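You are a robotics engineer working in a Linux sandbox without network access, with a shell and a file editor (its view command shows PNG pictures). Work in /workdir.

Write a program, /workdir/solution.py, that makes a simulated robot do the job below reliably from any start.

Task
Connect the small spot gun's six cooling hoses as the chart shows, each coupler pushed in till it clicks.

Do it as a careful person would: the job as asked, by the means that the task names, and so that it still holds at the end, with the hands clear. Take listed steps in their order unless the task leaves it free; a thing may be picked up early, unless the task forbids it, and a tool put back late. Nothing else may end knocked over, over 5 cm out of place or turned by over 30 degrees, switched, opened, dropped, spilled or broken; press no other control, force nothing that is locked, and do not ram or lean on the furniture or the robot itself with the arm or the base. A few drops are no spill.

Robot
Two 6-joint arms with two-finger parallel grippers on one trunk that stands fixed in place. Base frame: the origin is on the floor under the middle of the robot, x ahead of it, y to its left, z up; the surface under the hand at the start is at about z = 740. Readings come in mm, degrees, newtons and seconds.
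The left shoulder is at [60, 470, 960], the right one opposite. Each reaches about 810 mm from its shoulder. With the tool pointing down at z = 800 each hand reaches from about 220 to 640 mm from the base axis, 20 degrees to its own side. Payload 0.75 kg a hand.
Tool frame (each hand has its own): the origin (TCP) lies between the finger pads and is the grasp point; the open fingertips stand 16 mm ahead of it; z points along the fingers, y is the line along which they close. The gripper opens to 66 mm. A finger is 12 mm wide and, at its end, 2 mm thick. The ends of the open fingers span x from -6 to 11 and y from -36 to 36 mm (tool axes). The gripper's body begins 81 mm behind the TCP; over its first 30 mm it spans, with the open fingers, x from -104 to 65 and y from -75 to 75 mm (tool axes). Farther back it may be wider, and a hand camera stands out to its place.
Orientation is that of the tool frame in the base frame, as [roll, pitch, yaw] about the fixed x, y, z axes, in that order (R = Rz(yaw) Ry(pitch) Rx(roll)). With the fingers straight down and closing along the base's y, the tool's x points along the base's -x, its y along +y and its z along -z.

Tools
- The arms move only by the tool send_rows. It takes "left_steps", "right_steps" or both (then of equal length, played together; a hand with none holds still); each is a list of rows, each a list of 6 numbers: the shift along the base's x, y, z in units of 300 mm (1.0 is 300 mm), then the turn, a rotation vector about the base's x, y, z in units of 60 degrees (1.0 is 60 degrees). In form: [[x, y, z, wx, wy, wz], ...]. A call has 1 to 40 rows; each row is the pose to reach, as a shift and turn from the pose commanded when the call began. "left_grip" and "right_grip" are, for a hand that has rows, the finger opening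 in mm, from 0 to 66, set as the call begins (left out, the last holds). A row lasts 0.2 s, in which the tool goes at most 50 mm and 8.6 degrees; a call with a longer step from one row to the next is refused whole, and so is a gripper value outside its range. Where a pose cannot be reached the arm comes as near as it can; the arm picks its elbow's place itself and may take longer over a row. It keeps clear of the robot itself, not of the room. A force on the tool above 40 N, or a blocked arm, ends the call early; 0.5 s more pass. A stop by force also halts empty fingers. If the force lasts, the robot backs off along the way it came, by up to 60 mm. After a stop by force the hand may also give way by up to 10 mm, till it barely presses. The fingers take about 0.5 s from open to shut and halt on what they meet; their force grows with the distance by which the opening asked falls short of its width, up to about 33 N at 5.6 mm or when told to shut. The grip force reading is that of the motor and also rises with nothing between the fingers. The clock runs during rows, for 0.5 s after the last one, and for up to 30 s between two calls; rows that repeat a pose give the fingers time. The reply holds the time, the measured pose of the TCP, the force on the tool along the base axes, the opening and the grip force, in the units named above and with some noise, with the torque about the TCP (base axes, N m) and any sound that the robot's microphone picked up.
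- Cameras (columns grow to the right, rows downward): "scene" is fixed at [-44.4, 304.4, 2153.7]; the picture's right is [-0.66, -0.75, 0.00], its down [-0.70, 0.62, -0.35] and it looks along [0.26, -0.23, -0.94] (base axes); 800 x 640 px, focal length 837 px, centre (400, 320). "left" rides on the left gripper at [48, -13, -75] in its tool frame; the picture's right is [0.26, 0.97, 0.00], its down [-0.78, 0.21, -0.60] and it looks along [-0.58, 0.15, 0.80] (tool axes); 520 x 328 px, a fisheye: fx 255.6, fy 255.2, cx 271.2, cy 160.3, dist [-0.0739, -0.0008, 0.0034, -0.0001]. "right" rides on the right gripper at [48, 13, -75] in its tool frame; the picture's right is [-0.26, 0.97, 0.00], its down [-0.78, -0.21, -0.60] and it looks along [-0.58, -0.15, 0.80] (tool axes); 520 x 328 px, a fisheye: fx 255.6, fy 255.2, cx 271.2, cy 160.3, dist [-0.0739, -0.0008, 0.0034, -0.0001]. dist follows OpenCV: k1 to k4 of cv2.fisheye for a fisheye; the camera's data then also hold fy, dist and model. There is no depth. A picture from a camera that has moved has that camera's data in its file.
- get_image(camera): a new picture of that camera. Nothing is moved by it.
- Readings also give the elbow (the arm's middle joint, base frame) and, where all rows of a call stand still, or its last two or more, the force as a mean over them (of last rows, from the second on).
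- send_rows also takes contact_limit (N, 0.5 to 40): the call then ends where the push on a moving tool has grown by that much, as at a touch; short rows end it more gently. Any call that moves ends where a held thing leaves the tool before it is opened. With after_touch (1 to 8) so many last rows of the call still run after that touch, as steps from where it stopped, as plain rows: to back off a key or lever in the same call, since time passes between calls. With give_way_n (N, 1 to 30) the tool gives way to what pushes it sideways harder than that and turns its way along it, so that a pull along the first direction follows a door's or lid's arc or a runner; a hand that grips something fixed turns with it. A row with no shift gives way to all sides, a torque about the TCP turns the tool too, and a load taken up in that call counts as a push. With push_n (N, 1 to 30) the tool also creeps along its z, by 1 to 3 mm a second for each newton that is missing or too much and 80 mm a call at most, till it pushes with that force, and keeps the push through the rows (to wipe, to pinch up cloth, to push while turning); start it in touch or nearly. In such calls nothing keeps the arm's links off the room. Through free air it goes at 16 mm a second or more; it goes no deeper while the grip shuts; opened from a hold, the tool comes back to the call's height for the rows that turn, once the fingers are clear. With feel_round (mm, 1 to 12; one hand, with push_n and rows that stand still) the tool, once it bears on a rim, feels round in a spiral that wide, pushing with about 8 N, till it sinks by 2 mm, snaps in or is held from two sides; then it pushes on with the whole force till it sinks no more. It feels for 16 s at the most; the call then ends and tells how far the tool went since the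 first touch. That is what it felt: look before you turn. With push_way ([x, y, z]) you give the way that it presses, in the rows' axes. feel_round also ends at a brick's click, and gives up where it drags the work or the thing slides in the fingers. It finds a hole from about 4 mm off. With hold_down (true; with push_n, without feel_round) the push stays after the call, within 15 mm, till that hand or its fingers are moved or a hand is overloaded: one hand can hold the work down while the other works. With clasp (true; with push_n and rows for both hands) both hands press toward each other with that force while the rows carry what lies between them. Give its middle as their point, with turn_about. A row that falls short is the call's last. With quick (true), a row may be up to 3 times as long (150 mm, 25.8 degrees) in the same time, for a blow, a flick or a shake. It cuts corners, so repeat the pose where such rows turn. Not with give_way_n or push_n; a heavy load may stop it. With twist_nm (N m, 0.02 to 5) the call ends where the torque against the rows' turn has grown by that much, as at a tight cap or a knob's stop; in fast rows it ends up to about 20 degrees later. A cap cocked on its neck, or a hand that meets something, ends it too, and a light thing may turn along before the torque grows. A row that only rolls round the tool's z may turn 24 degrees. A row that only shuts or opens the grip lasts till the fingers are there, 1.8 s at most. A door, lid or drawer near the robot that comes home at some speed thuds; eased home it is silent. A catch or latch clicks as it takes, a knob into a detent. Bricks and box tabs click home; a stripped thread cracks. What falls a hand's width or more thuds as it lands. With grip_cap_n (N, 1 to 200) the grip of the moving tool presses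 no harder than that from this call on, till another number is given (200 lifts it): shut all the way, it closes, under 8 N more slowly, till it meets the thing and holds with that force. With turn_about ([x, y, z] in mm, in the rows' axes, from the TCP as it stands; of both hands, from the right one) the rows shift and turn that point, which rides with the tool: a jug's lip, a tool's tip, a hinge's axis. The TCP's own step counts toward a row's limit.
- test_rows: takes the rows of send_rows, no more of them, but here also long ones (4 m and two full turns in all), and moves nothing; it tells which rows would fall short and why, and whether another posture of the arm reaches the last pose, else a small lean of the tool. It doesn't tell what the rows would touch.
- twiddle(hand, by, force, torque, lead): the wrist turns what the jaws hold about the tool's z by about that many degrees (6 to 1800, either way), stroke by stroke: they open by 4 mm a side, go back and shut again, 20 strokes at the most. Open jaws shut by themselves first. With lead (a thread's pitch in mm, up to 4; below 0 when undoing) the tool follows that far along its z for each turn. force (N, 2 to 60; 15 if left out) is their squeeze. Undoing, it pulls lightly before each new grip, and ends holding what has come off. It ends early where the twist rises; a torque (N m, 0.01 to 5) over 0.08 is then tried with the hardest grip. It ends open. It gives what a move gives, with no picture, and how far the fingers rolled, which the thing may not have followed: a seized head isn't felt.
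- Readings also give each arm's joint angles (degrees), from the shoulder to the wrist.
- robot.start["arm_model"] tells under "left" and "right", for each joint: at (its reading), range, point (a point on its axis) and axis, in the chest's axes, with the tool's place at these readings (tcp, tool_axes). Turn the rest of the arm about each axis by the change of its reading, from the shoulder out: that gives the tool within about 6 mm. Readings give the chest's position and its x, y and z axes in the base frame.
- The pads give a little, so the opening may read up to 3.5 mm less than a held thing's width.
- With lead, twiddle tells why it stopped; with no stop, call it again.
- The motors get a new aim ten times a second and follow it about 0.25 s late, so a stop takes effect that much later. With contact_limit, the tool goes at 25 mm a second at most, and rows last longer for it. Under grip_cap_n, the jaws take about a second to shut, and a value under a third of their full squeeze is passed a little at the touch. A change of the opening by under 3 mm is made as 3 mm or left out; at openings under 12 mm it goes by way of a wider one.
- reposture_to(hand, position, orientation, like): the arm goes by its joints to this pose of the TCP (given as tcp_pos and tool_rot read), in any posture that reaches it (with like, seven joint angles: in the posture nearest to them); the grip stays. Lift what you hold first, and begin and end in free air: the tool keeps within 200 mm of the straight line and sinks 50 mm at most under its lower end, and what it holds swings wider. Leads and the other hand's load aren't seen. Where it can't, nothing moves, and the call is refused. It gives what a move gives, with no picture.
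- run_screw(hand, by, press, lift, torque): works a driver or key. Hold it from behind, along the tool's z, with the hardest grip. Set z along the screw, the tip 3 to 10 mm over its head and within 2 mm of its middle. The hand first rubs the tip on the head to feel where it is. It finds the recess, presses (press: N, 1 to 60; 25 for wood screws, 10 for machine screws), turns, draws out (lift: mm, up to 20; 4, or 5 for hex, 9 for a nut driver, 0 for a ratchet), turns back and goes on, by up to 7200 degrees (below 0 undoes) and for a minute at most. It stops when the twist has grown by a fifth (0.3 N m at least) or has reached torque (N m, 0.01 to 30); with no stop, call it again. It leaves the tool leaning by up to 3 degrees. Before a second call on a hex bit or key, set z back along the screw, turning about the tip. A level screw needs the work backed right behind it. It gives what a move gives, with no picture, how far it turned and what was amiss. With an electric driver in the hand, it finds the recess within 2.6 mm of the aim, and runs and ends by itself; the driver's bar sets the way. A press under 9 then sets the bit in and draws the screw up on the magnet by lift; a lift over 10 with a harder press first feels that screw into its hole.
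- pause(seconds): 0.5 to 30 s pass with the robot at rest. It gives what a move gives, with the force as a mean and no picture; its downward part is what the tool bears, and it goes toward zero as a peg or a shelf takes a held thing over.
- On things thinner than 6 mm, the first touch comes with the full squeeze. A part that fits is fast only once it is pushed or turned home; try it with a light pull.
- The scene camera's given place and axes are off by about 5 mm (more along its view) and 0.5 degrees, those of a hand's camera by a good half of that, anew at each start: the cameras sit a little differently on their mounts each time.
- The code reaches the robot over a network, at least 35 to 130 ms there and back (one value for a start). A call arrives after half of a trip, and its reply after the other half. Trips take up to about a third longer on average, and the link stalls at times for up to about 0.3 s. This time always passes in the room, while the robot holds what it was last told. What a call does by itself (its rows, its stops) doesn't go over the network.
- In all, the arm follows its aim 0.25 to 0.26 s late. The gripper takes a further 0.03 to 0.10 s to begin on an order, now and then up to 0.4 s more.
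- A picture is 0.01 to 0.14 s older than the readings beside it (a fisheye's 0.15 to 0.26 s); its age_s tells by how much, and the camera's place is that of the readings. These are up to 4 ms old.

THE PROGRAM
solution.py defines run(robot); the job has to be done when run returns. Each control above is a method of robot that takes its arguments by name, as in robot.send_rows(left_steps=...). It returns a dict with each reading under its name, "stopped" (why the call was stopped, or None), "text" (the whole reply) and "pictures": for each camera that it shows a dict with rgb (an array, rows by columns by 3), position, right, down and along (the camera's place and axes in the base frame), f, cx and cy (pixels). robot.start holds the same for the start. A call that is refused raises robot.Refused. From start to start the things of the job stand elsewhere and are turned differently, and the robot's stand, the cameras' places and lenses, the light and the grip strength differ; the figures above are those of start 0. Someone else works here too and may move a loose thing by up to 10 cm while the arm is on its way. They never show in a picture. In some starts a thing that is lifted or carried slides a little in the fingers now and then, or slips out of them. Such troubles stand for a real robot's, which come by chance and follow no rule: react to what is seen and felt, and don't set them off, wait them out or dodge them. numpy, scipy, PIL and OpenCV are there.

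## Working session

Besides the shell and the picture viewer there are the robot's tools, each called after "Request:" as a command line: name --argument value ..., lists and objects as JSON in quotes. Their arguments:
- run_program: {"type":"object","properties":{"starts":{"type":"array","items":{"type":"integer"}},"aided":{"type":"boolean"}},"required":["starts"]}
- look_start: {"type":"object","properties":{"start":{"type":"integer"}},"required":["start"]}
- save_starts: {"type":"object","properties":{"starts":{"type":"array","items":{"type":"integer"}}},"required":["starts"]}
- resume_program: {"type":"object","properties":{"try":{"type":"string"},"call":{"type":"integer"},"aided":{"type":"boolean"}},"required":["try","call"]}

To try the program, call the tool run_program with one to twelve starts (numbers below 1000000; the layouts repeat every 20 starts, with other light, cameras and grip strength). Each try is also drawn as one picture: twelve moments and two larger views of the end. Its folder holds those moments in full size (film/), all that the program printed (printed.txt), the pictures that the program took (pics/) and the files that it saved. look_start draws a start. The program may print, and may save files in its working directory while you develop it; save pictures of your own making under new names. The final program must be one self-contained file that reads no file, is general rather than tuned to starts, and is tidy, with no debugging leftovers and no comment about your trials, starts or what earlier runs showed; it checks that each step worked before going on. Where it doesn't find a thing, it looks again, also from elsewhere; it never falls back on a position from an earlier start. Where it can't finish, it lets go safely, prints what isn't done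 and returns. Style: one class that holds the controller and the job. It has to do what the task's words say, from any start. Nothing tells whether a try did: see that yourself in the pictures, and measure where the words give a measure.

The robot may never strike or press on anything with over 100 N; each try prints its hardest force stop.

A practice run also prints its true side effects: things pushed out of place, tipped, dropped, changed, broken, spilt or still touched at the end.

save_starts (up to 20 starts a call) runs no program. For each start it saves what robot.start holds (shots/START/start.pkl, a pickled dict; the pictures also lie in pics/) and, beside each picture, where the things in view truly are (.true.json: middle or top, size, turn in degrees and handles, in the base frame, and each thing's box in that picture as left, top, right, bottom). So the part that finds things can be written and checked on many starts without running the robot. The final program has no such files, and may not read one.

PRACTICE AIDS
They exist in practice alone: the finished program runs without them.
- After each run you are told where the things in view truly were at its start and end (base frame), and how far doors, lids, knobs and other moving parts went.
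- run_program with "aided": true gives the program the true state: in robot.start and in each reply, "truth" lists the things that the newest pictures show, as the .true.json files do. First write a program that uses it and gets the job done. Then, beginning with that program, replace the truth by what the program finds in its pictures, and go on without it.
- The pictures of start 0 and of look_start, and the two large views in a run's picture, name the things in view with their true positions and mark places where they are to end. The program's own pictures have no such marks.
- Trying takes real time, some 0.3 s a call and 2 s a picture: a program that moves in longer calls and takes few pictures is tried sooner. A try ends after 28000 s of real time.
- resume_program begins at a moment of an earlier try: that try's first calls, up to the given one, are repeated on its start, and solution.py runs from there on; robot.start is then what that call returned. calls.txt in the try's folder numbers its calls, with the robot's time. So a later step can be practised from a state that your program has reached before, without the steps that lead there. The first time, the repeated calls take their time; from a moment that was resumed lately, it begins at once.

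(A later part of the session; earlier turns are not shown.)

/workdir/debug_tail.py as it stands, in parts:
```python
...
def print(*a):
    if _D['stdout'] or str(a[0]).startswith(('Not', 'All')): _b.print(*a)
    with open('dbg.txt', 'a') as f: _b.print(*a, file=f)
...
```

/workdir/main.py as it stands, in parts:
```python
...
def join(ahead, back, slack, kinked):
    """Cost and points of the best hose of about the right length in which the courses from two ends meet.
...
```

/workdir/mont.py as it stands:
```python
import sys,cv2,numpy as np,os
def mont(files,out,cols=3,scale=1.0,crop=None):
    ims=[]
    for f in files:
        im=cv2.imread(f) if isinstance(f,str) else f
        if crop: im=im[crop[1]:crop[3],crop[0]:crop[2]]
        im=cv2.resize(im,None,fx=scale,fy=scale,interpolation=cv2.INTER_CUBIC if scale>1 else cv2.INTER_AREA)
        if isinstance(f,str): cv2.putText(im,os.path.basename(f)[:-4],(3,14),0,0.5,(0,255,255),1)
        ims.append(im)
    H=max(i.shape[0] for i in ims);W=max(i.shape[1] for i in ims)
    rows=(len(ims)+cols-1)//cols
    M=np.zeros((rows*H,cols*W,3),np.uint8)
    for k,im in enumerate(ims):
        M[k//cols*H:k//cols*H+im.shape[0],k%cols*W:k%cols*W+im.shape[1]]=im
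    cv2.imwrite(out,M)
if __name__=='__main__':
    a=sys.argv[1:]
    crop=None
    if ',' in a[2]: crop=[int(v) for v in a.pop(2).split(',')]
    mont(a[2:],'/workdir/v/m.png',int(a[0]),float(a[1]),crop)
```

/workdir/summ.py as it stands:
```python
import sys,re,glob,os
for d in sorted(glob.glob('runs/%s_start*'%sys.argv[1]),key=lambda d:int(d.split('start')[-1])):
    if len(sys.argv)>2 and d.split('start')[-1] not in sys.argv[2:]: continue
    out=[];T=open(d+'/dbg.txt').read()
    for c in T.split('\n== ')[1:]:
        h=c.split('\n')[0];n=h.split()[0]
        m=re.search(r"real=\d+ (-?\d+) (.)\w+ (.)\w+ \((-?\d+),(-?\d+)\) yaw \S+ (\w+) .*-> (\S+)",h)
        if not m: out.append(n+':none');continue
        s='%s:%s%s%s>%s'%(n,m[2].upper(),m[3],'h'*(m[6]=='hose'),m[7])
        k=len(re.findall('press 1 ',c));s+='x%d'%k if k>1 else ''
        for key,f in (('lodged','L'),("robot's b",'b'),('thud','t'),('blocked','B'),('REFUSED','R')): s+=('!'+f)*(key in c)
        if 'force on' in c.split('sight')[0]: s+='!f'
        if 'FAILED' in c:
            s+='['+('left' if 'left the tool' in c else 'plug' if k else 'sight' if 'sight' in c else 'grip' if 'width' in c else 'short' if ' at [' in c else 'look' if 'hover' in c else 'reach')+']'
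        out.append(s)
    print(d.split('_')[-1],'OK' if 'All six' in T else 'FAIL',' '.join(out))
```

Request:
run_program --starts '[101,102,104,105,106,107,108,109,110,111,114,119]'

```text
start 101: the program crashed; ended at 49 s after 40 calls; force stops 0; side effects: none; picture: runs/034_start101/film.png
truly, at the start (base frame, mm): blue cooling hose middle [221.0, -20.0, 745.0]; blue hose coupler middle [229.0, 230.0, 748.0], turned -2.0 degrees; blue hose coupler middle [213.0, -270.0, 748.0], turned -2.0 degrees; blue cooling hose middle [287.0, 53.0, 745.0]; blue hose coupler middle [293.0, 303.0, 748.0], turned -1.0 degrees; blue hose coupler middle [282.0, -197.0, 748.0], turned -1.0 degrees; blue cooling hose middle [302.0, -81.0, 745.0]; blue hose coupler middle [316.0, 168.0, 748.0], turned -3.0 degrees; blue hose coupler middle [288.0, -331.0, 748.0], turned -3.0 degrees; red cooling hose middle [356.0, 68.0, 745.0]; red hose coupler middle [356.0, 318.0, 748.0], turned 0.0 degrees; red hose coupler middle [356.0, -182.0, 748.0], turned 0.0 degrees; red cooling hose middle [398.0, -69.0, 745.0]; red hose coupler middle [388.0, 180.0, 748.0], turned 3.0 degrees; red hose coupler middle [409.0, -319.0, 748.0], turned 3.0 degrees; red cooling hose middle [468.0, 144.0, 745.0]
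truly, at the end (base frame, mm): blue cooling hose middle [221.0, -20.0, 745.0]; blue hose coupler middle [229.0, 230.0, 748.0], turned -2.0 degrees; blue hose coupler middle [213.0, -270.0, 748.0], turned -2.0 degrees; blue cooling hose middle [287.0, 53.0, 745.0]; blue hose coupler middle [293.0, 303.0, 748.0], turned -1.0 degrees; blue hose coupler middle [282.0, -197.0, 748.0], turned -1.0 degrees; blue cooling hose middle [302.0, -81.0, 745.0]; blue hose coupler middle [316.0, 168.0, 748.0], turned -3.0 degrees; blue hose coupler middle [288.0, -331.0, 748.0], turned -3.0 degrees; red cooling hose middle [356.0, 68.0, 745.0]; red hose coupler middle [356.0, 318.0, 748.0], turned 0.0 degrees; red hose coupler middle [356.0, -182.0, 748.0], turned 0.0 degrees; red cooling hose middle [398.0, -69.0, 745.0]; red hose coupler middle [388.0, 180.0, 748.0], turned 3.0 degrees; red hose coupler middle [409.0, -319.0, 748.0], turned 3.0 degrees; red cooling hose middle [468.0, 144.0, 745.0]
Nothing is connected: the left hand did not see the sockets.
Traceback (most recent call last):
  File "solution.py", line 1651, in run
    try: s.run(); _top(s, None)
                  ~~~~^^^^^^^^^
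  File "solution.py", line 1589, in _top
    S = .8; x1 = s.gun[0, 3] + 70; y1 = s.gun[1, 3] + 420; p = s.scene; c = p['position']
                                                                            ~^^^^^^^^^^^^
TypeError: 'NoneType' object is not subscriptable

start 102: the program ran to its end; ended at 932 s after 560 calls; force stops 16, the hardest at 40 N; side effects: none; picture: runs/034_start102/film.png
truly, at the start (base frame, mm): blue cooling hose middle [262.0, -101.0, 745.0]; blue hose coupler middle [249.0, 149.0, 748.0], turned 3.0 degrees; blue hose coupler middle [275.0, -351.0, 748.0], turned 3.0 degrees; blue cooling hose middle [305.0, 81.0, 745.0]; blue hose coupler middle [336.0, 329.0, 748.0], turned -7.0 degrees; blue hose coupler middle [278.0, -167.0, 748.0], turned -7.0 degrees; blue cooling hose middle [312.0, -88.0, 747.0]; blue hose coupler middle [275.0, 159.0, 749.0], turned -74.0 degrees; blue hose coupler middle [328.0, -337.0, 748.0], turned 5.0 degrees; red cooling hose middle [384.0, 109.0, 745.0]; red hose coupler middle [446.0, 351.0, 748.0], turned -17.0 degrees; red hose coupler middle [335.0, -136.0, 748.0], turned -12.0 degrees; red cooling hose middle [470.0, -122.0, 745.0]; red hose coupler middle [467.0, 128.0, 748.0], turned 1.0 degrees; red hose coupler middle [473.0, -372.0, 748.0], turned 1.0 degrees; red cooling hose middle [427.0, -91.0, 745.0]
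truly, at the end (base frame, mm): blue cooling hose middle [350.0, -80.0, 788.0]; blue hose coupler middle [472.0, 4.0, 802.0], turned -90.0 degrees; blue hose coupler middle [472.0, -205.0, 802.0], turned 24.0 degrees; blue cooling hose middle [348.0, 124.0, 773.0]; blue hose coupler middle [472.0, 206.0, 802.0], turned -43.0 degrees; blue hose coupler middle [472.0, 40.0, 802.0], turned -89.0 degrees; blue cooling hose middle [363.0, -179.0, 802.0]; blue hose coupler middle [472.0, -32.0, 802.0], turned -84.0 degrees; blue hose coupler middle [472.0, -335.0, 802.0], turned -92.0 degrees; red cooling hose middle [354.0, 51.0, 774.0]; red hose coupler middle [472.0, 170.0, 802.0], turned -91.0 degrees; red hose coupler middle [471.0, -68.0, 802.0], turned -89.0 degrees; red cooling hose middle [354.0, -255.0, 773.0]; red hose coupler middle [472.0, -140.0, 802.0], turned -90.0 degrees; red hose coupler middle [472.0, -371.0, 802.0], turned -99.0 degrees; red cooling hose middle [347.0, -173.0, 773.0]
All six hoses are connected.

start 104: the program ran to its end; ended at 1115 s after 664 calls; force stops 21, the hardest at 40 N; side effects: none; picture: runs/034_start104/film.png
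truly, at the start (base frame, mm): blue cooling hose middle [238.0, -33.0, 745.0]; blue hose coupler middle [213.0, 216.0, 748.0], turned 6.0 degrees; blue hose coupler middle [263.0, -282.0, 748.0], turned 6.0 degrees; blue cooling hose middle [255.0, 111.0, 745.0]; blue hose coupler middle [232.0, 360.0, 748.0], turned 5.0 degrees; blue hose coupler middle [277.0, -139.0, 748.0], turned 5.0 degrees; blue cooling hose middle [351.0, -161.0, 745.0]; blue hose coupler middle [302.0, 84.0, 748.0], turned 8.0 degrees; blue hose coupler middle [404.0, -405.0, 748.0], turned 7.0 degrees; red cooling hose middle [372.0, -71.0, 747.0]; red hose coupler middle [431.0, 171.0, 748.0], turned -11.0 degrees; red hose coupler middle [301.0, -310.0, 749.0], turned 168.0 degrees; red cooling hose middle [352.0, 31.0, 748.0]; red hose coupler middle [314.0, 278.0, 748.0], turned 7.0 degrees; red hose coupler middle [400.0, -214.0, 749.0], turned -75.0 degrees; red cooling hose middle [464.0, 138.0, 745.0]
truly, at the end (base frame, mm): blue cooling hose middle [362.0, -132.0, 787.0]; blue hose coupler middle [472.0, 18.0, 802.0], turned -89.0 degrees; blue hose coupler middle [472.0, -285.0, 802.0], turned -91.0 degrees; blue cooling hose middle [361.0, 136.0, 777.0]; blue hose coupler middle [472.0, 256.0, 802.0], turned 39.0 degrees; blue hose coupler middle [472.0, 90.0, 802.0], turned 90.0 degrees; blue cooling hose middle [352.0, -51.0, 769.0]; blue hose coupler middle [472.0, 54.0, 802.0], turned -89.0 degrees; blue hose coupler middle [472.0, -155.0, 801.0], turned -145.0 degrees; red cooling hose middle [374.0, -57.0, 788.0]; red hose coupler middle [472.0, -54.0, 802.0], turned -90.0 degrees; red hose coupler middle [472.0, -191.0, 802.0], turned -92.0 degrees; red cooling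 hose middle [351.0, -205.0, 785.0]; red hose coupler middle [472.0, -90.0, 802.0], turned -92.0 degrees; red hose coupler middle [472.0, -321.0, 802.0], turned -92.0 degrees; red cooling hose middle [356.0, 105.0, 768.0]
All six hoses are connected.

start 105: the program ran to its end; ended at 803 s after 490 calls; force stops 17, the hardest at 43 N; side effects: none; picture: runs/034_start105/film.png
truly, at the start (base frame, mm): blue cooling hose middle [310.0, -26.0, 749.0]; blue hose coupler middle [389.0, 205.0, 749.0], turned 154.0 degrees; blue hose coupler middle [296.0, -273.0, 748.0], turned 0.0 degrees; blue cooling hose middle [296.0, 171.0, 745.0]; blue hose coupler middle [272.0, 420.0, 748.0], turned 1.0 degrees; blue hose coupler middle [323.0, -77.0, 748.0], turned 3.0 degrees; blue cooling hose middle [351.0, -13.0, 745.0]; blue hose coupler middle [357.0, 237.0, 748.0], turned 6.0 degrees; blue hose coupler middle [347.0, -263.0, 748.0], turned 1.0 degrees; red cooling hose middle [406.0, 184.0, 745.0]; red hose coupler middle [420.0, 434.0, 748.0], turned -2.0 degrees; red hose coupler middle [392.0, -65.0, 748.0], turned -3.0 degrees; red cooling hose middle [471.0, -109.0, 745.0]; red hose coupler middle [486.0, 140.0, 748.0], turned 15.0 degrees; red hose coupler middle [427.0, -355.0, 748.0], turned -12.0 degrees; red cooling hose middle [436.0, -113.0, 747.0]
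truly, at the end (base frame, mm): blue cooling hose middle [397.0, -4.0, 784.0]; blue hose coupler middle [522.0, 104.0, 802.0], turned -89.0 degrees; blue hose coupler middle [522.0, -105.0, 802.0], turned -90.0 degrees; blue cooling hose middle [398.0, 222.0, 773.0]; blue hose coupler middle [522.0, 306.0, 802.0], turned -85.0 degrees; blue hose coupler middle [522.0, 140.0, 802.0], turned -86.0 degrees; blue cooling hose middle [415.0, -81.0, 778.0]; blue hose coupler middle [522.0, 68.0, 802.0], turned -14.0 degrees; blue hose coupler middle [522.0, -235.0, 802.0], turned -92.0 degrees; red cooling hose middle [406.0, 143.0, 774.0]; red hose coupler middle [522.0, 270.0, 802.0], turned -89.0 degrees; red hose coupler middle [522.0, 32.0, 802.0], turned -89.0 degrees; red cooling hose middle [405.0, -154.0, 771.0]; red hose coupler middle [522.0, -40.0, 802.0], turned 89.0 degrees; red hose coupler middle [522.0, -271.0, 802.0], turned -145.0 degrees; red cooling hose middle [404.0, -36.0, 783.0]
All six hoses are connected.

start 106: the program ran to its end; ended at 893 s after 532 calls; force stops 21, the hardest at 40 N; side effects: none; picture: runs/034_start106/film.png
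truly, at the start (base frame, mm): blue cooling hose middle [224.0, -25.0, 745.0]; blue hose coupler middle [206.0, 224.0, 748.0], turned 12.0 degrees; blue hose coupler middle [219.0, -274.0, 748.0], turned -1.0 degrees; blue cooling hose middle [254.0, 108.0, 745.0]; blue hose coupler middle [246.0, 358.0, 748.0], turned 7.0 degrees; blue hose coupler middle [255.0, -142.0, 748.0], turned 2.0 degrees; blue cooling hose middle [386.0, -68.0, 745.0]; blue hose coupler middle [455.0, 173.0, 748.0], turned -12.0 degrees; blue hose coupler middle [321.0, -309.0, 748.0], turned -10.0 degrees; red cooling hose middle [312.0, 45.0, 745.0]; red hose coupler middle [292.0, 294.0, 748.0], turned 4.0 degrees; red hose coupler middle [331.0, -204.0, 748.0], turned -179.0 degrees; red cooling hose middle [365.0, -61.0, 748.0]; red hose coupler middle [314.0, 183.0, 748.0], turned 21.0 degrees; red hose coupler middle [389.0, -309.0, 748.0], turned 2.0 degrees; red cooling hose middle [416.0, -24.0, 748.0]
truly, at the end (base frame, mm): blue cooling hose middle [350.0, -51.0, 777.0]; blue hose coupler middle [472.0, 54.0, 802.0], turned -88.0 degrees; blue hose coupler middle [472.0, -155.0, 802.0], turned -90.0 degrees; blue cooling hose middle [361.0, -130.0, 793.0]; blue hose coupler middle [472.0, 18.0, 802.0], turned -90.0 degrees; blue hose coupler middle [472.0, -285.0, 802.0], turned -90.0 degrees; blue cooling hose middle [349.0, 174.0, 772.0]; blue hose coupler middle [472.0, 256.0, 802.0], turned 88.0 degrees; blue hose coupler middle [472.0, 90.0, 802.0], turned -100.0 degrees; red cooling hose middle [359.0, 83.0, 775.0]; red hose coupler middle [472.0, 220.0, 802.0], turned -89.0 degrees; red hose coupler middle [472.0, -18.0, 802.0], turned -90.0 degrees; red cooling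 hose middle [345.0, -124.0, 781.0]; red hose coupler middle [472.0, -54.0, 802.0], turned 89.0 degrees; red hose coupler middle [472.0, -191.0, 802.0], turned 90.0 degrees; red cooling hose middle [385.0, -151.0, 786.0]
All six hoses are connected.

start 107: the program ran to its end; ended at 1604 s after 724 calls; force stops 25, the hardest at 51 N; side effects: none; picture: runs/034_start107/film.png
truly, at the start (base frame, mm): blue cooling hose middle [244.0, -104.0, 745.0]; blue hose coupler middle [244.0, 146.0, 748.0], turned 0.0 degrees; blue hose coupler middle [245.0, -354.0, 748.0], turned 0.0 degrees; blue cooling hose middle [272.0, 108.0, 745.0]; blue hose coupler middle [277.0, 358.0, 748.0], turned -1.0 degrees; blue hose coupler middle [268.0, -142.0, 748.0], turned -1.0 degrees; blue cooling hose middle [301.0, -150.0, 745.0]; blue hose coupler middle [311.0, 100.0, 748.0], turned -1.0 degrees; blue hose coupler middle [292.0, -400.0, 748.0], turned -1.0 degrees; red cooling hose middle [468.0, 13.0, 745.0]; red hose coupler middle [475.0, 263.0, 748.0], turned 0.0 degrees; red hose coupler middle [458.0, -237.0, 748.0], turned -2.0 degrees; red cooling hose middle [505.0, -129.0, 747.0]; red hose coupler middle [487.0, 120.0, 748.0], turned 5.0 degrees; red hose coupler middle [522.0, -378.0, 749.0], turned -84.0 degrees; red cooling hose middle [371.0, 99.0, 745.0]
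truly, at the end (base frame, mm): blue cooling hose middle [350.0, -58.0, 777.0]; blue hose coupler middle [472.0, 54.0, 802.0], turned -89.0 degrees; blue hose coupler middle [472.0, -155.0, 802.0], turned -95.0 degrees; blue cooling hose middle [264.0, 175.0, 746.0]; blue hose coupler middle [333.0, 394.0, 748.0], turned -38.0 degrees; blue hose coupler middle [346.0, -34.0, 759.0], turned -154.0 degrees; blue cooling hose middle [369.0, -136.0, 769.0]; blue hose coupler middle [472.0, 18.0, 802.0], turned -89.0 degrees; blue hose coupler middle [471.0, -285.0, 802.0], turned -163.0 degrees; red cooling hose middle [352.0, -93.0, 773.0]; red hose coupler middle [472.0, -54.0, 802.0], turned -91.0 degrees; red hose coupler middle [472.0, -191.0, 802.0], turned -96.0 degrees; red cooling hose middle [505.0, -131.0, 747.0]; red hose coupler middle [488.0, 118.0, 749.0], turned 4.0 degrees; red hose coupler middle [522.0, -381.0, 749.0], turned -85.0 degrees; red cooling hose middle [351.0, -206.0, 782.0]
cycle limit

start 108: the program ran to its end; ended at 1281 s after 696 calls; force stops 22, the hardest at 40 N; side effects: none; picture: runs/034_start108/film.png
truly, at the start (base frame, mm): blue cooling hose middle [280.0, -22.0, 745.0]; blue hose coupler middle [278.0, 228.0, 748.0], turned 0.0 degrees; blue hose coupler middle [281.0, -272.0, 748.0], turned 0.0 degrees; blue cooling hose middle [321.0, 150.0, 745.0]; blue hose coupler middle [311.0, 400.0, 748.0], turned 2.0 degrees; blue hose coupler middle [331.0, -99.0, 748.0], turned 2.0 degrees; blue cooling hose middle [466.0, -14.0, 749.0]; blue hose coupler middle [491.0, 234.0, 750.0], turned 173.0 degrees; blue hose coupler middle [451.0, -263.0, 748.0], turned -3.0 degrees; red cooling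 hose middle [427.0, 209.0, 748.0]; red hose coupler middle [390.0, 455.0, 748.0], turned -1.0 degrees; red hose coupler middle [488.0, -33.0, 749.0], turned -163.0 degrees; red cooling hose middle [478.0, 129.0, 747.0]; red hose coupler middle [521.0, 375.0, 748.0], turned -4.0 degrees; red hose coupler middle [423.0, -115.0, 748.0], turned -9.0 degrees; red cooling hose middle [495.0, 150.0, 745.0]
truly, at the end (base frame, mm): blue cooling hose middle [412.0, -32.0, 784.0]; blue hose coupler middle [522.0, 118.0, 802.0], turned -47.0 degrees; blue hose coupler middle [522.0, -185.0, 802.0], turned -93.0 degrees; blue cooling hose middle [398.0, 272.0, 773.0]; blue hose coupler middle [522.0, 356.0, 802.0], turned -87.0 degrees; blue hose coupler middle [522.0, 190.0, 802.0], turned -87.0 degrees; blue cooling hose middle [400.0, 48.0, 778.0]; blue hose coupler middle [521.0, 154.0, 802.0], turned 90.0 degrees; blue hose coupler middle [522.0, -55.0, 801.0], turned 89.0 degrees; red cooling hose middle [400.0, -105.0, 784.0]; red hose coupler middle [522.0, 10.0, 802.0], turned -89.0 degrees; red hose coupler middle [522.0, -221.0, 802.0], turned -89.0 degrees; red cooling hose middle [410.0, 187.0, 773.0]; red hose coupler middle [522.0, 320.0, 802.0], turned 92.0 degrees; red hose coupler middle [522.0, 81.0, 802.0], turned 91.0 degrees; red cooling hose middle [402.0, 4.0, 772.0]
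All six hoses are connected.

start 109: the program ran to its end; ended at 1063 s after 678 calls; force stops 18, the hardest at 58 N; side effects: none; picture: runs/034_start109/film.png
truly, at the start (base frame, mm): blue cooling hose middle [251.0, -143.0, 745.0]; blue hose coupler middle [217.0, 105.0, 748.0], turned 8.0 degrees; blue hose coupler middle [286.0, -390.0, 748.0], turned 8.0 degrees; blue cooling hose middle [253.0, 56.0, 745.0]; blue hose coupler middle [234.0, 306.0, 748.0], turned 4.0 degrees; blue hose coupler middle [271.0, -193.0, 748.0], turned 4.0 degrees; blue cooling hose middle [454.0, -168.0, 751.0]; blue hose coupler middle [468.0, 78.0, 748.0], turned -4.0 degrees; blue hose coupler middle [394.0, -408.0, 748.0], turned 144.0 degrees; red cooling hose middle [300.0, 68.0, 745.0]; red hose coupler middle [272.0, 317.0, 748.0], turned 7.0 degrees; red hose coupler middle [328.0, -180.0, 748.0], turned 7.0 degrees; red cooling hose middle [411.0, -145.0, 748.0]; red hose coupler middle [365.0, 100.0, 748.0], turned 14.0 degrees; red hose coupler middle [460.0, -390.0, 749.0], turned -75.0 degrees; red cooling hose middle [441.0, 103.0, 745.0]
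truly, at the end (base frame, mm): blue cooling hose middle [363.0, -133.0, 786.0]; blue hose coupler middle [472.0, 18.0, 802.0], turned 89.0 degrees; blue hose coupler middle [472.0, -285.0, 802.0], turned 91.0 degrees; blue cooling hose middle [348.0, 174.0, 773.0]; blue hose coupler middle [472.0, 256.0, 802.0], turned 89.0 degrees; blue hose coupler middle [472.0, 90.0, 802.0], turned 88.0 degrees; blue cooling hose middle [351.0, -50.0, 776.0]; blue hose coupler middle [472.0, 54.0, 802.0], turned 90.0 degrees; blue hose coupler middle [472.0, -155.0, 802.0], turned 90.0 degrees; red cooling hose middle [352.0, 100.0, 783.0]; red hose coupler middle [472.0, 220.0, 802.0], turned -91.0 degrees; red hose coupler middle [471.0, -18.0, 802.0], turned -75.0 degrees; red cooling hose middle [352.0, -205.0, 780.0]; red hose coupler middle [472.0, -90.0, 802.0], turned 89.0 degrees; red hose coupler middle [471.0, -321.0, 802.0], turned 90.0 degrees; red cooling hose middle [352.0, -98.0, 771.0]
All six hoses are connected.

start 110: the program ran to its end; ended at 1323 s after 768 calls; force stops 16, the hardest at 51 N; side effects: none; picture: runs/034_start110/film.png
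truly, at the start (base frame, mm): blue cooling hose middle [250.0, -7.0, 745.0]; blue hose coupler middle [246.0, 243.0, 748.0], turned 1.0 degrees; blue hose coupler middle [254.0, -257.0, 748.0], turned 1.0 degrees; blue cooling hose middle [281.0, 139.0, 745.0]; blue hose coupler middle [305.0, 388.0, 748.0], turned -8.0 degrees; blue hose coupler middle [266.0, -110.0, 748.0], turned -6.0 degrees; blue cooling hose middle [403.0, -49.0, 751.0]; blue hose coupler middle [478.0, 186.0, 749.0], turned 160.0 degrees; blue hose coupler middle [393.0, -294.0, 748.0], turned 8.0 degrees; red cooling hose middle [370.0, 208.0, 745.0]; red hose coupler middle [366.0, 458.0, 748.0], turned -1.0 degrees; red hose coupler middle [405.0, -38.0, 748.0], turned 18.0 degrees; red cooling hose middle [477.0, -25.0, 745.0]; red hose coupler middle [453.0, 224.0, 748.0], turned 17.0 degrees; red hose coupler middle [500.0, -274.0, 748.0], turned 10.0 degrees; red cooling hose middle [435.0, 210.0, 745.0]
truly, at the end (base frame, mm): blue cooling hose middle [348.0, 273.0, 773.0]; blue hose coupler middle [472.0, 356.0, 802.0], turned -87.0 degrees; blue hose coupler middle [472.0, 190.0, 802.0], turned -90.0 degrees; blue cooling hose middle [348.0, 50.0, 784.0]; blue hose coupler middle [472.0, 154.0, 802.0], turned -23.0 degrees; blue hose coupler middle [472.0, -55.0, 802.0], turned -94.0 degrees; blue cooling hose middle [362.0, -34.0, 785.0]; blue hose coupler middle [472.0, 118.0, 802.0], turned -89.0 degrees; blue hose coupler middle [471.0, -185.0, 802.0], turned -153.0 degrees; red cooling hose middle [349.0, -104.0, 788.0]; red hose coupler middle [472.0, 10.0, 802.0], turned -90.0 degrees; red hose coupler middle [472.0, -221.0, 802.0], turned -90.0 degrees; red cooling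 hose middle [355.0, 6.0, 779.0]; red hose coupler middle [472.0, 46.0, 802.0], turned 89.0 degrees; red hose coupler middle [472.0, -91.0, 801.0], turned 91.0 degrees; red cooling hose middle [357.0, 195.0, 771.0]
All six hoses are connected.

start 111: the program ran to its end; ended at 931 s after 580 calls; force stops 23, the hardest at 40 N; side effects: none; picture: runs/034_start111/film.png
truly, at the start (base frame, mm): blue cooling hose middle [286.0, -90.0, 745.0]; blue hose coupler middle [276.0, 159.0, 748.0], turned 2.0 degrees; blue hose coupler middle [295.0, -340.0, 748.0], turned 2.0 degrees; blue cooling hose middle [309.0, -3.0, 745.0]; blue hose coupler middle [307.0, 247.0, 748.0], turned 1.0 degrees; blue hose coupler middle [311.0, -253.0, 748.0], turned 1.0 degrees; blue cooling hose middle [360.0, -56.0, 745.0]; blue hose coupler middle [358.0, 194.0, 748.0], turned 0.0 degrees; blue hose coupler middle [361.0, -306.0, 748.0], turned 0.0 degrees; red cooling hose middle [397.0, 20.0, 745.0]; red hose coupler middle [418.0, 269.0, 748.0], turned -4.0 degrees; red hose coupler middle [376.0, -229.0, 748.0], turned -4.0 degrees; red cooling hose middle [480.0, -134.0, 745.0]; red hose coupler middle [525.0, 111.0, 748.0], turned -12.0 degrees; red hose coupler middle [418.0, -376.0, 748.0], turned -16.0 degrees; red cooling hose middle [488.0, -43.0, 748.0]
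truly, at the end (base frame, mm): blue cooling hose middle [400.0, -100.0, 778.0]; blue hose coupler middle [522.0, 4.0, 802.0], turned -86.0 degrees; blue hose coupler middle [522.0, -205.0, 802.0], turned -164.0 degrees; blue cooling hose middle [396.0, 121.0, 781.0]; blue hose coupler middle [522.0, 206.0, 802.0], turned -90.0 degrees; blue hose coupler middle [522.0, 40.0, 802.0], turned -91.0 degrees; blue cooling hose middle [415.0, -182.0, 778.0]; blue hose coupler middle [522.0, -32.0, 801.0], turned -87.0 degrees; blue hose coupler middle [522.0, -335.0, 802.0], turned -90.0 degrees; red cooling hose middle [402.0, 51.0, 779.0]; red hose coupler middle [522.0, 170.0, 802.0], turned -64.0 degrees; red hose coupler middle [521.0, -68.0, 802.0], turned -96.0 degrees; red cooling hose middle [404.0, -256.0, 771.0]; red hose coupler middle [522.0, -140.0, 802.0], turned -88.0 degrees; red hose coupler middle [521.0, -371.0, 802.0], turned -146.0 degrees; red cooling hose middle [397.0, -174.0, 776.0]
All six hoses are connected.

start 114: the program ran to its end; ended at 1308 s after 754 calls; force stops 26, the hardest at 40 N; side effects: none; picture: runs/034_start114/film.png
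truly, at the start (base frame, mm): blue cooling hose middle [261.0, -72.0, 746.0]; blue hose coupler middle [217.0, 171.0, 749.0], turned -71.0 degrees; blue hose coupler middle [246.0, -319.0, 748.0], turned -12.0 degrees; blue cooling hose middle [219.0, 23.0, 745.0]; blue hose coupler middle [236.0, 272.0, 748.0], turned -3.0 degrees; blue hose coupler middle [210.0, -225.0, 748.0], turned -1.0 degrees; blue cooling hose middle [302.0, -53.0, 745.0]; blue hose coupler middle [293.0, 197.0, 748.0], turned 9.0 degrees; blue hose coupler middle [302.0, -303.0, 748.0], turned 3.0 degrees; red cooling hose middle [426.0, 120.0, 745.0]; red hose coupler middle [422.0, 370.0, 748.0], turned 4.0 degrees; red hose coupler middle [430.0, -130.0, 748.0], turned 1.0 degrees; red cooling hose middle [369.0, -5.0, 745.0]; red hose coupler middle [377.0, 245.0, 748.0], turned 6.0 degrees; red hose coupler middle [361.0, -254.0, 748.0], turned -1.0 degrees; red cooling hose middle [418.0, 34.0, 749.0]
truly, at the end (base frame, mm): blue cooling hose middle [365.0, -136.0, 778.0]; blue hose coupler middle [472.0, 18.0, 802.0], turned -88.0 degrees; blue hose coupler middle [472.0, -285.0, 802.0], turned -95.0 degrees; blue cooling hose middle [393.0, 99.0, 804.0]; blue hose coupler middle [472.0, 255.0, 802.0], turned -89.0 degrees; blue hose coupler middle [472.0, 89.0, 802.0], turned -88.0 degrees; blue cooling hose middle [354.0, -76.0, 778.0]; blue hose coupler middle [472.0, 54.0, 802.0], turned -72.0 degrees; blue hose coupler middle [471.0, -155.0, 802.0], turned 93.0 degrees; red cooling hose middle [355.0, 81.0, 786.0]; red hose coupler middle [471.0, 220.0, 801.0], turned -90.0 degrees; red hose coupler middle [472.0, -18.0, 801.0], turned -89.0 degrees; red cooling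 hose middle [354.0, -205.0, 771.0]; red hose coupler middle [472.0, -90.0, 802.0], turned -87.0 degrees; red hose coupler middle [472.0, -321.0, 802.0], turned 133.0 degrees; red cooling hose middle [358.0, -84.0, 781.0]
All six hoses are connected.

start 119: the program ran to its end; ended at 952 s after 589 calls; force stops 18, the hardest at 40 N; side effects: none; picture: runs/034_start119/film.png
truly, at the start (base frame, mm): blue cooling hose middle [269.0, 30.0, 745.0]; blue hose coupler middle [266.0, 280.0, 748.0], turned 1.0 degrees; blue hose coupler middle [272.0, -220.0, 748.0], turned 1.0 degrees; blue cooling hose middle [340.0, 97.0, 745.0]; blue hose coupler middle [354.0, 347.0, 748.0], turned 0.0 degrees; blue hose coupler middle [330.0, -152.0, 748.0], turned 0.0 degrees; blue cooling hose middle [387.0, -137.0, 748.0]; blue hose coupler middle [350.0, 110.0, 748.0], turned 3.0 degrees; blue hose coupler middle [435.0, -382.0, 748.0], turned 19.0 degrees; red cooling hose middle [386.0, 43.0, 745.0]; red hose coupler middle [391.0, 293.0, 748.0], turned -2.0 degrees; red hose coupler middle [378.0, -206.0, 748.0], turned 4.0 degrees; red cooling hose middle [438.0, 11.0, 745.0]; red hose coupler middle [431.0, 261.0, 748.0], turned 4.0 degrees; red hose coupler middle [445.0, -239.0, 748.0], turned 5.0 degrees; red cooling hose middle [477.0, 103.0, 745.0]
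truly, at the end (base frame, mm): blue cooling hose middle [402.0, 0.0, 769.0]; blue hose coupler middle [522.0, 104.0, 802.0], turned -87.0 degrees; blue hose coupler middle [521.0, -105.0, 801.0], turned 160.0 degrees; blue cooling hose middle [434.0, 156.0, 797.0]; blue hose coupler middle [522.0, 305.0, 802.0], turned -88.0 degrees; blue hose coupler middle [522.0, 140.0, 802.0], turned 92.0 degrees; blue cooling hose middle [414.0, -92.0, 779.0]; blue hose coupler middle [521.0, 67.0, 802.0], turned -89.0 degrees; blue hose coupler middle [521.0, -235.0, 802.0], turned -92.0 degrees; red cooling hose middle [406.0, -34.0, 782.0]; red hose coupler middle [521.0, -4.0, 802.0], turned -93.0 degrees; red hose coupler middle [521.0, -141.0, 802.0], turned 90.0 degrees; red cooling hose middle [411.0, -133.0, 781.0]; red hose coupler middle [522.0, -40.0, 802.0], turned 89.0 degrees; red hose coupler middle [522.0, -271.0, 802.0], turned 90.0 degrees; red cooling hose middle [406.0, 150.0, 770.0]
All six hoses are connected.
```

```bash
cd /workdir && cat runs/034_start101/dbg.txt | cut -c1-200; ls runs/034_start101; python3 summ.py 034; python3 mont.py 3 0.5 runs/034_start101/f00_*.jpg
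```

```text
gun [497. 101. 802.] 0.25 0.74072915
left fingers [-0.4  0.9  1. ] 1.0
left socket [  0.5 -12.9  -1. ] [ 4.   0.  -4.6] 31.0
left fingers [ 0.3 -0.1  0.4] 1.0
left socket [-9.6  4.8  6.7] [ 1.6 -0.3 -5.5] 57.0
left fingers [-0.2  0.1 -0.6] 1.0
left socket [ -8.7 -12.9   2.8] [ 3.2  0.  -1.9] 21.0
Nothing is connected: the left hand did not see the sockets.
calls.txt
dbg.txt
f00_001.jpg
f00_002.jpg
f00_003.jpg
f00_004.jpg
f00_005.jpg
f00_006.jpg
film
film.png
pics
printed.txt
solution.py
start101 FAIL 
start102 OK 1:Rb>~ 2:Rr>~ 3:Rr>~ 4:Rr>~ 5:Rrh>~ 6:Rr>F 7:Rr>6 8:Rr>D 9:Rr>5 10:Lr>4 11:Lr>B 12:Rb>C 13:Lb>2 14:Rb>~ 15:Rb>3 16:Rb>E 17:Lb>A 18:Lbh>~ 19:Lb>1[sight] 20:Rb>1!b!R[sight] 21:Lb>1
start104 OK 1:Rr>~ 2:Lr>~ 3:Lr>~ 4:Rr>4 5:Lrh>~ 6:Lr>B 7:Rb>C 8:Lb>2!t[grip] 9:Lb>2 10:Rr>D 11:Lr>5 12:Lb>3 13:Rb>E 14:Rr>F[short] 15:Lb>A 16:Lb>1!b[grip] 17:Lbh>~[grip] 18:Lb>1[plug] 19:Lb>1 20:Rr>F[look] 21:Lrh>~ 22:Rr>Fx2 23:Rr>6
start105 OK 1:Lb>~ 2:Lr>~ 3:Lr>~ 4:Rr>~ 5:Rr>F 6:Lr>6 7:Lr>5 8:Rr>D 9:Lb>3 10:Rb>E 11:Lr>B 12:Lr>4[left] 13:Lr>4 14:Rb>C 15:Lb>2 16:Lb>A 17:Lb>1
start106 OK 1:Rr>~ 2:Lr>~ 3:Rr>~!t[left] 4:Rr>~ 5:Rr>~ 6:Lb>A[left] 7:Lb>A 8:Lb>1 9:Rr>6 10:Rr>F 11:Rr>4 12:Lr>B 13:Lb>2 14:Rb>C 15:Rr>5 16:Rr>D 17:Rb>E[grip] 18:Lb>3 19:Rb>E
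start107 FAIL 1:Lr>~ 2:Rr>~ 3:Rr>~ 4:Lrh>~!f[grip] 5:Lr>~ 6:Rb>E 7:Lb>3 8:Rr>~[look] 9:Rr>~[look] 10:Rr>~[look] 11:Rr>~[look] 12:Rr>~[look] 13:Rr>~[look] 14:Rr>D 15:Lr>5 16:Rr>~[look] 17:Rr>~[look] 18:Rr>~[look] 19:Rr>~[look] 20:Rr>~[look] 21:Rr>~[look] 22:Rr>~[look] 23:Rb>C 24:Lb>2 25:Rr>~[look] 26:Rr>~[look] 27:Rr>~[look] 28:Rr>~[look] 29:Rr>~[look] 30:Rr>~[look] 31:Rr>~[look] 32:Rr>F 33:Rr>6x2 34:Rr>~[look] 35:Rr>~[look] 36:Rr>~[look] 37:Rr>~[look] 38:Lbh>~ 39:Lb>A 40:Lb>1!b[left] 41:Lbh>~ 42:Lb>1[look] 43:Lb>1[look] 44:Lbh>~[grip] 45:Lbh>~ 46:Lbh>~ 47:Lb>1[look] 48:Lb>1[look] 49:Lb>A~!L 50:Rr>~[look] 51:Rr>~
start108 OK 1:Rr>~ 2:Rb>~ 3:Lb>~ 4:Rr>~ 5:Rr>D 6:Lr>5 7:Lr>B 8:Lr>4[sight] 9:Lrh>~ 10:Lr>4 11:Rb>C 12:Lb>2 13:Lb>3 14:Rb>E[left] 15:Rb>E 16:Rr>~ 17:Rr>F 18:Lr>6[short] 19:Rrh>~ 20:Rr>6[left] 21:Rr>6[look] 22:Lr>6[look] 23:Rrh>~ 24:Rr>6[sight] 25:Lr>6[look] 26:Rr>6x2 27:Lbh>~ 28:Lb>A 29:Lb>1
start109 OK 1:Rr>~ 2:Rr>~ 3:Lr>~ 4:Lb>~ 5:Rr>D 6:Lr>5[left] 7:Lr>5 8:Lb>2 9:Rb>C 10:Rr>F!t!f[sight] 11:Rr>F 12:Rr>6!B[grip] 13:Rrh>~[look] 14:Rr>6 15:Rb>3x2 16:Rb>E 17:Lb>A 18:Lb>1[short] 19:Lbh>~ 20:Lb>1 21:Lr>~ 22:Rr>4x4 23:Lr>B
start110 OK 1:Lb>~[grip] 2:Rr>~!t[grip] 3:Lb>~ 4:Rb>~ 5:Rr>~ 6:Lr>~ 7:Rr>~ 8:Lr>5 9:Rrh>~ 10:Rr>D 11:Lr>4 12:Lr>B 13:Lb>2 14:Rb>C!b[short] 15:Lbh>~ 16:Lbh>~!f 17:Rbh>~ 18:Rb>C 19:Lb>3!b[short] 20:Rrh>~ 21:Rbh>~ 22:Rb>E 23:Lb>3[sight] 24:Rbh>~ 25:Rbh>~[look] 26:Lb>3 27:Rr>Fx2 28:Lr>6 29:Rbh>~!f[grip] 30:Lb>~ 31:Lb>A 32:Lb>1x2
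start111 OK 1:Lr>~ 2:Rr>~ 3:Rr>~ 4:Rr>F 5:Rr>6 6:Rr>5 7:Rr>D 8:Lb>3x3 9:Rbh>~ 10:Rb>E 11:Rb>C 12:Lb>2[sight] 13:Rb>2 14:Lr>Bx2 15:Rr>4[short] 16:Rr>4 17:Lb>A 18:Lb>1
start114 OK 1:Rr>~ 2:Rr>~ 3:Rr>F 4:Rr>6[short] 5:Rrh>~ 6:Rr>6[short] 7:Rr>6 8:Lr>B 9:Lrh>~[grip] 10:Lrh>~ 11:Rr>4[sight] 12:Lr>4 13:Rr>5[sight] 14:Rb>E 15:Lb>3[short] 16:Rb>3[short] 17:Rbh>~ 18:Rbh>~ 19:Rb>3x2 20:Lb>A[left] 21:Lb>A 22:Lb>1 23:Rb>~ 24:Rb>C 25:Lb>2 26:Rr>~ 27:Rr>5!f[sight] 28:Lr>5 29:Rr>Dx2
start119 OK 1:Lb>~ 2:Rr>~ 3:Lr>~ 4:Lr>~ 5:Lr>B 6:Rr>4 7:Rb>C 8:Lb>2x2 9:Rb>E 10:Lb>3 11:Lr>6 12:Rr>F 13:Rr>D[short] 14:Lb>1 15:Lb>A 16:Rr>D[look] 17:Lrh>~ 18:Lr>~ 19:Lr>~ 20:Rr>D 21:Lr>5x2
```

View /workdir/v/m.png

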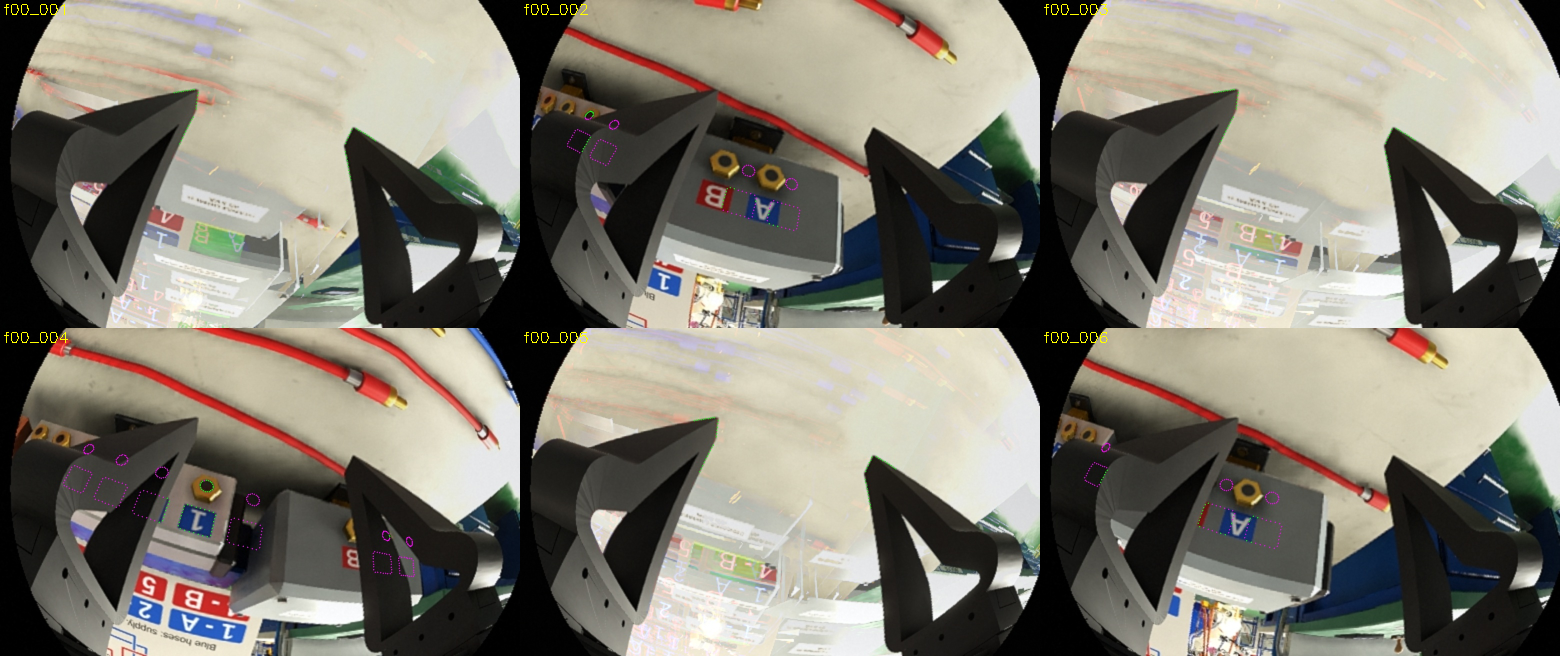

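```bash
cd /workdir && python3 - <<'EOF'
T=open('runs/034_start107/dbg.txt').read().split('\n== ')
for k in (3,4,7,8,9,10,12):
    print('==','\n'.join(l[:190] for l in T[k].split('\n') if not l.startswith(('   tip','   press','  sight','   at'))))
EOF
python3 mont.py 3 0.55 runs/034_start107/top0{4,8,9}.jpg runs/034_start107/f04_*.jpg runs/034_start107/f08_*.jpg runs/034_start107/f09_*.jpg runs/034_start107/f1[012]_*.jpg
```

```text
== 3 t=109 real=150 399 right red (452,-224) yaw -94 end tilt 0 lean 24 flip -> ~ (263,-288) yaw -100
  aside -6.6 0.87
  hover: reg [  6.  -15.9  -2. ] 0.87 fit [  8.5 -16.8  -7.5] [ 0.  -0.7  0.2] clear 0.89
  near: fit [  9.7 -16.4  -5.9] [ 0.  -1.5  0.4] 0.84
  width 15.7 27.9
  blue [-42, -29, -27, -27] [[((239, 156), 0.82), ((240, -342), 0.73), 9], [((265, -129), 0.8), ((272, 371), 0.8), 11], [((306, 110), 0.77), ((287, -388), 0.72), 20]]
  red [0, 16, 17, 18] [[((248, 316), 0.87), ((255, -182), 0.89), 9], [((447, 164), 0.83), ((259, -292), 0.8), 11], [((482, 130), 0.67), ((578, -357), 0.0), 51]]
    option 0 plug_plans none
    option 0 plug_plans none
    option 69 shift [ 578. -357.] 56 left red (485,83) yaw -82 hose tilt 20 lean 35 -> ~ (327,105) yaw -175
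    option 69 shift [482. 130.] 56 left red (485,83) yaw 98 hose tilt 20 lean -35 flip -> ~ (363,69) yaw 109
== 4 t=144 real=203 125 left red (485,83) yaw -82 hose tilt 20 lean 35 -> ~ (327,105) yaw -175
  aside 12.2 0.74
  aside 0.6 0.77
  hover: reg [  8.5 -21.6  -1.3] 0.77 fit [  9.8 -21.4  -2.5] [ 0.   0.  -5.6] clear 1.0
  near: fit [ 10.4 -21.4  -3.3] [-0.  -0.  -5.7] 1.0
   !! 160.5 left ['stopped in row 3 (left hand): the force on the tool passed its limit at 51 N (the rea']
   !! 162.0 left ['stopped in row 3 (left hand): the force on the tool passed its limit at 40 N (the rea']
   !! 163.0 left ['stopped in row 2 (left hand): the force on the tool passed its limit at 46 N (the rea']
   !! 164.1 left ['stopped in row 2 (left hand): the force on the tool passed its limit at 40 N (the rea']
  width 0.0 0.8
  FAILED
  blue [-42, -28, -27, -27] [[((265, -129), 0.8), ((272, 371), 0.8), 11], [((239, 156), 0.82), ((240, -342), 0.73), 10], [((306, 110), 0.77), ((287, -388), 0.72), 20]]
  red [2, 13, 19, 20] [[((248, 316), 0.88), ((255, -182), 0.89), 9], [((447, 164), 0.82), ((259, -292), 0.8), 12], [((482, 128), 0.64), ((557, -363), 0.0), 51]]
    option 0 plug_plans none
    option 0 plug_plans none
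    option 69 shift_plans none
    option 69 shift_plans none
    option 134 plug_plans none
    option 134 plug_plans none
    option 203 shift_plans none
    option 203 shift_plans none
    option 305 clear [447. 164.] 14 left red (447,164) yaw 58 end tilt 20 lean -24 -> ~ (293,252) yaw 88
    option 305 clear [ 557. -363.] 211 right red (557,-363) yaw -81 end tilt 20 lean 12 flip -> ~ (263,-408) yaw -101
    option 305 clearing_plans none
== 7 t=272 real=434 -83 left blue (305,110) yaw 86 end tilt 12 lean 20 -> 3 -16
  aside -1.5 0.91
  hover: reg [ 7.5 -9.7 -2.7] 0.91 fit [  5.2 -12.1  -1.3] [-0.  -1.5  0.4] clear 0.83
  near: fit [  5.1 -12.1  -1.2] [ 0.  -1.8 -0.3] 0.71
  width 15.7 28.3
   !! 308.3 left ['stopped in row 2 (left hand): the force on the tool passed its limit at 40 N (the rea']
   !! 309.7 left ['stopped in row 3 (left hand): the force on the tool passed its limit at 40 N (the rea']
   !! 311.7 left ['stopped in row 3 (left hand): the force on the tool passed its limit at 40 N (the rea']
   !! 313.6 left ['stopped in row 2 (left hand): the force on the tool passed its limit at 40 N (the rea']
  blue [-60, -44, -42, -42] [['E', '3', 14], [((265, -129), 0.81), ((272, 371), 0.81), 11], [((239, 156), 0.82), ((240, -342), 0.74), 9]]
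  red [-1, 11, 17, 18] [[((248, 316), 0.88), ((255, -182), 0.9), 9], [((291, 249), 0.9), ((268, -248), 0.83), 12], [((482, 128), 0.65), ((557, -363), 0.0), 51]]
    option 0 plug_plans none
    option 0 plug_plans none
    option 0 plug_plans none
    option 0 plug_plans none
    option 0 plug_plans none
    option 0 plug_plans none
    option 45 shift [ 557. -363.] 78 right red (557,-363) yaw -81 end tilt 20 lean 12 flip -> ~ (417,-412) yaw -74
    option 45 shift [ 557. -363.] 76 right red (557,-363) yaw -81 end tilt 20 lean 12 flip -> ~ (455,-427) yaw -54
    option 45 shift [ 557. -363.] 76 right red (557,-363) yaw -81 end tilt 20 lean 12 flip -> ~ (470,-416) yaw -67
    option 45 shift_plans none
    option 45 shift_plans none
    option 45 shift_plans none
== 8 t=323 real=531 121 right red (557,-363) yaw -81 end tilt 20 lean 12 flip -> ~ (455,-427) yaw -54
  aside -4.3 0.04
  hover: reg [  4.1 -15.1  -2.6] 0.04 fit [  4.1 -15.1  -2.6] [-0. -0. -0.] clear 0.0
  FAILED
  blue [-80, -64, -63, -62] [['E', '3', 14], [((265, -129), 0.82), ((272, 371), 0.81), 11], [((239, 156), 0.82), ((240, -342), 0.75), 9]]
  red [-6, 10, 12, 13] [[((248, 316), 0.88), ((255, -182), 0.89), 9], [((291, 249), 0.89), ((268, -248), 0.84), 12], [((482, 128), 0.65), ((557, -363), 0.0), 51]]
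    option 0 plug_plans none
    option 0 plug_plans none
    option 0 plug_plans none
    option 0 plug_plans none
    option 0 plug_plans none
    option 0 plug_plans none
    option 45 shift [ 557. -363.] 101 right red (557,-363) yaw -81 end tilt 20 lean 12 flip -> ~ (468,-436) yaw -72
    option 45 shift [ 557. -363.] 105 right red (557,-363) yaw -81 end tilt 20 lean 12 flip -> ~ (536,-436) yaw -57
    option 45 shift [ 557. -363.] 106 right red (557,-363) yaw -81 end tilt 20 lean 12 flip -> ~ (508,-440) yaw -115
    option 45 shift_plans none
    option 45 shift_plans none
    option 45 shift_plans none
== 9 t=347 real=560 146 right red (557,-363) yaw -81 end tilt 20 lean 12 flip -> ~ (468,-436) yaw -72
  aside -6.0 0.08
  hover: reg [  4.1 -17.1  -2.6] 0.08 fit [  4.3 -17.3   4.3] [ 0.  21.5 -4.5] clear 0.0
  FAILED
  blue [-80, -64, -63, -62] [['E', '3', 14], [((265, -129), 0.81), ((272, 371), 0.81), 11], [((239, 156), 0.82), ((240, -342), 0.74), 9]]
  red [-7, 10, 11, 13] [[((248, 316), 0.88), ((255, -182), 0.9), 9], [((291, 249), 0.9), ((268, -248), 0.84), 12], [((482, 128), 0.65), ((557, -363), 0.0), 51]]
    option 0 plug_plans none
    option 0 plug_plans none
    option 0 plug_plans none
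    option 0 plug_plans none
    option 0 plug_plans none
    option 0 plug_plans none
    option 45 shift_plans none
    option 45 shift [ 557. -363.] 126 right red (557,-363) yaw -81 end tilt 20 lean 12 flip -> ~ (472,-407) yaw -31
    option 45 shift_plans none
    option 45 shift_plans none
    option 45 shift_plans none
    option 45 shift_plans none
== 10 t=371 real=589 171 right red (557,-363) yaw -81 end tilt 20 lean 12 flip -> ~ (472,-407) yaw -31
  aside -3.7 0.23
  hover: reg [  2.1 -13.1  -2.6] 0.23 fit [  1.6 -12.5   5. ] [-0.1 21.3 -4.9] clear 0.0
  FAILED
  blue [-80, -64, -63, -62] [['E', '3', 14], [((265, -129), 0.82), ((272, 371), 0.81), 11], [((239, 156), 0.82), ((240, -342), 0.74), 9]]
  red [-6, 10, 12, 13] [[((248, 316), 0.88), ((255, -182), 0.9), 9], [((291, 249), 0.9), ((268, -248), 0.84), 12], [((482, 128), 0.64), ((557, -363), 0.0), 51]]
    option 0 plug_plans none
    option 0 plug_plans none
    option 0 plug_plans none
    option 0 plug_plans none
    option 0 plug_plans none
    option 0 plug_plans none
    option 45 shift_plans none
    option 45 shift_plans none
    option 45 shift_plans none
    option 45 shift_plans none
    option 45 shift_plans none
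    option 45 shift_plans none
    option 260 clear [ 557. -363.] 275 right red (557,-363) yaw -81 end tilt 20 lean 12 flip -> ~ (263,-408) yaw -101
    option 260 clearing_plans none
== 12 t=419 real=645 554 right red (557,-363) yaw -81 end tilt 20 lean 12 flip -> ~ (263,-408) yaw -101
  aside -6.2 0.11
  hover: reg [  4.1 -15.1  -2.6] 0.11 fit [  4.2 -15.1  -2.5] [ 0. -0.  0.] clear 0.0
  FAILED
  blue [-80, -64, -63, -62] [['E', '3', 14], [((239, 156), 0.82), ((240, -342), 0.75), 9], [((265, -129), 0.82), ((272, 371), 0.8), 11]]
  red [-7, 10, 12, 13] [[((248, 316), 0.88), ((255, -182), 0.89), 9], [((291, 249), 0.9), ((268, -248), 0.84), 12], [((482, 128), 0.65), ((557, -363), 0.0), 51]]
    option 0 plug_plans none
    option 0 plug_plans none
    option 0 plug_plans none
    option 0 plug_plans none
    option 0 plug_plans none
    option 0 plug_plans none
    option 45 shift_plans none
    option 45 shift_plans none
    option 45 shift_plans none
    option 45 shift_plans none
    option 45 shift_plans none
    option 45 shift_plans none
    option 260 clear [ 557. -363.] 322 right red (557,-363) yaw -81 end tilt 20 lean 12 flip -> ~ (263,-408) yaw -101
    option 260 clearing_plans none
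```

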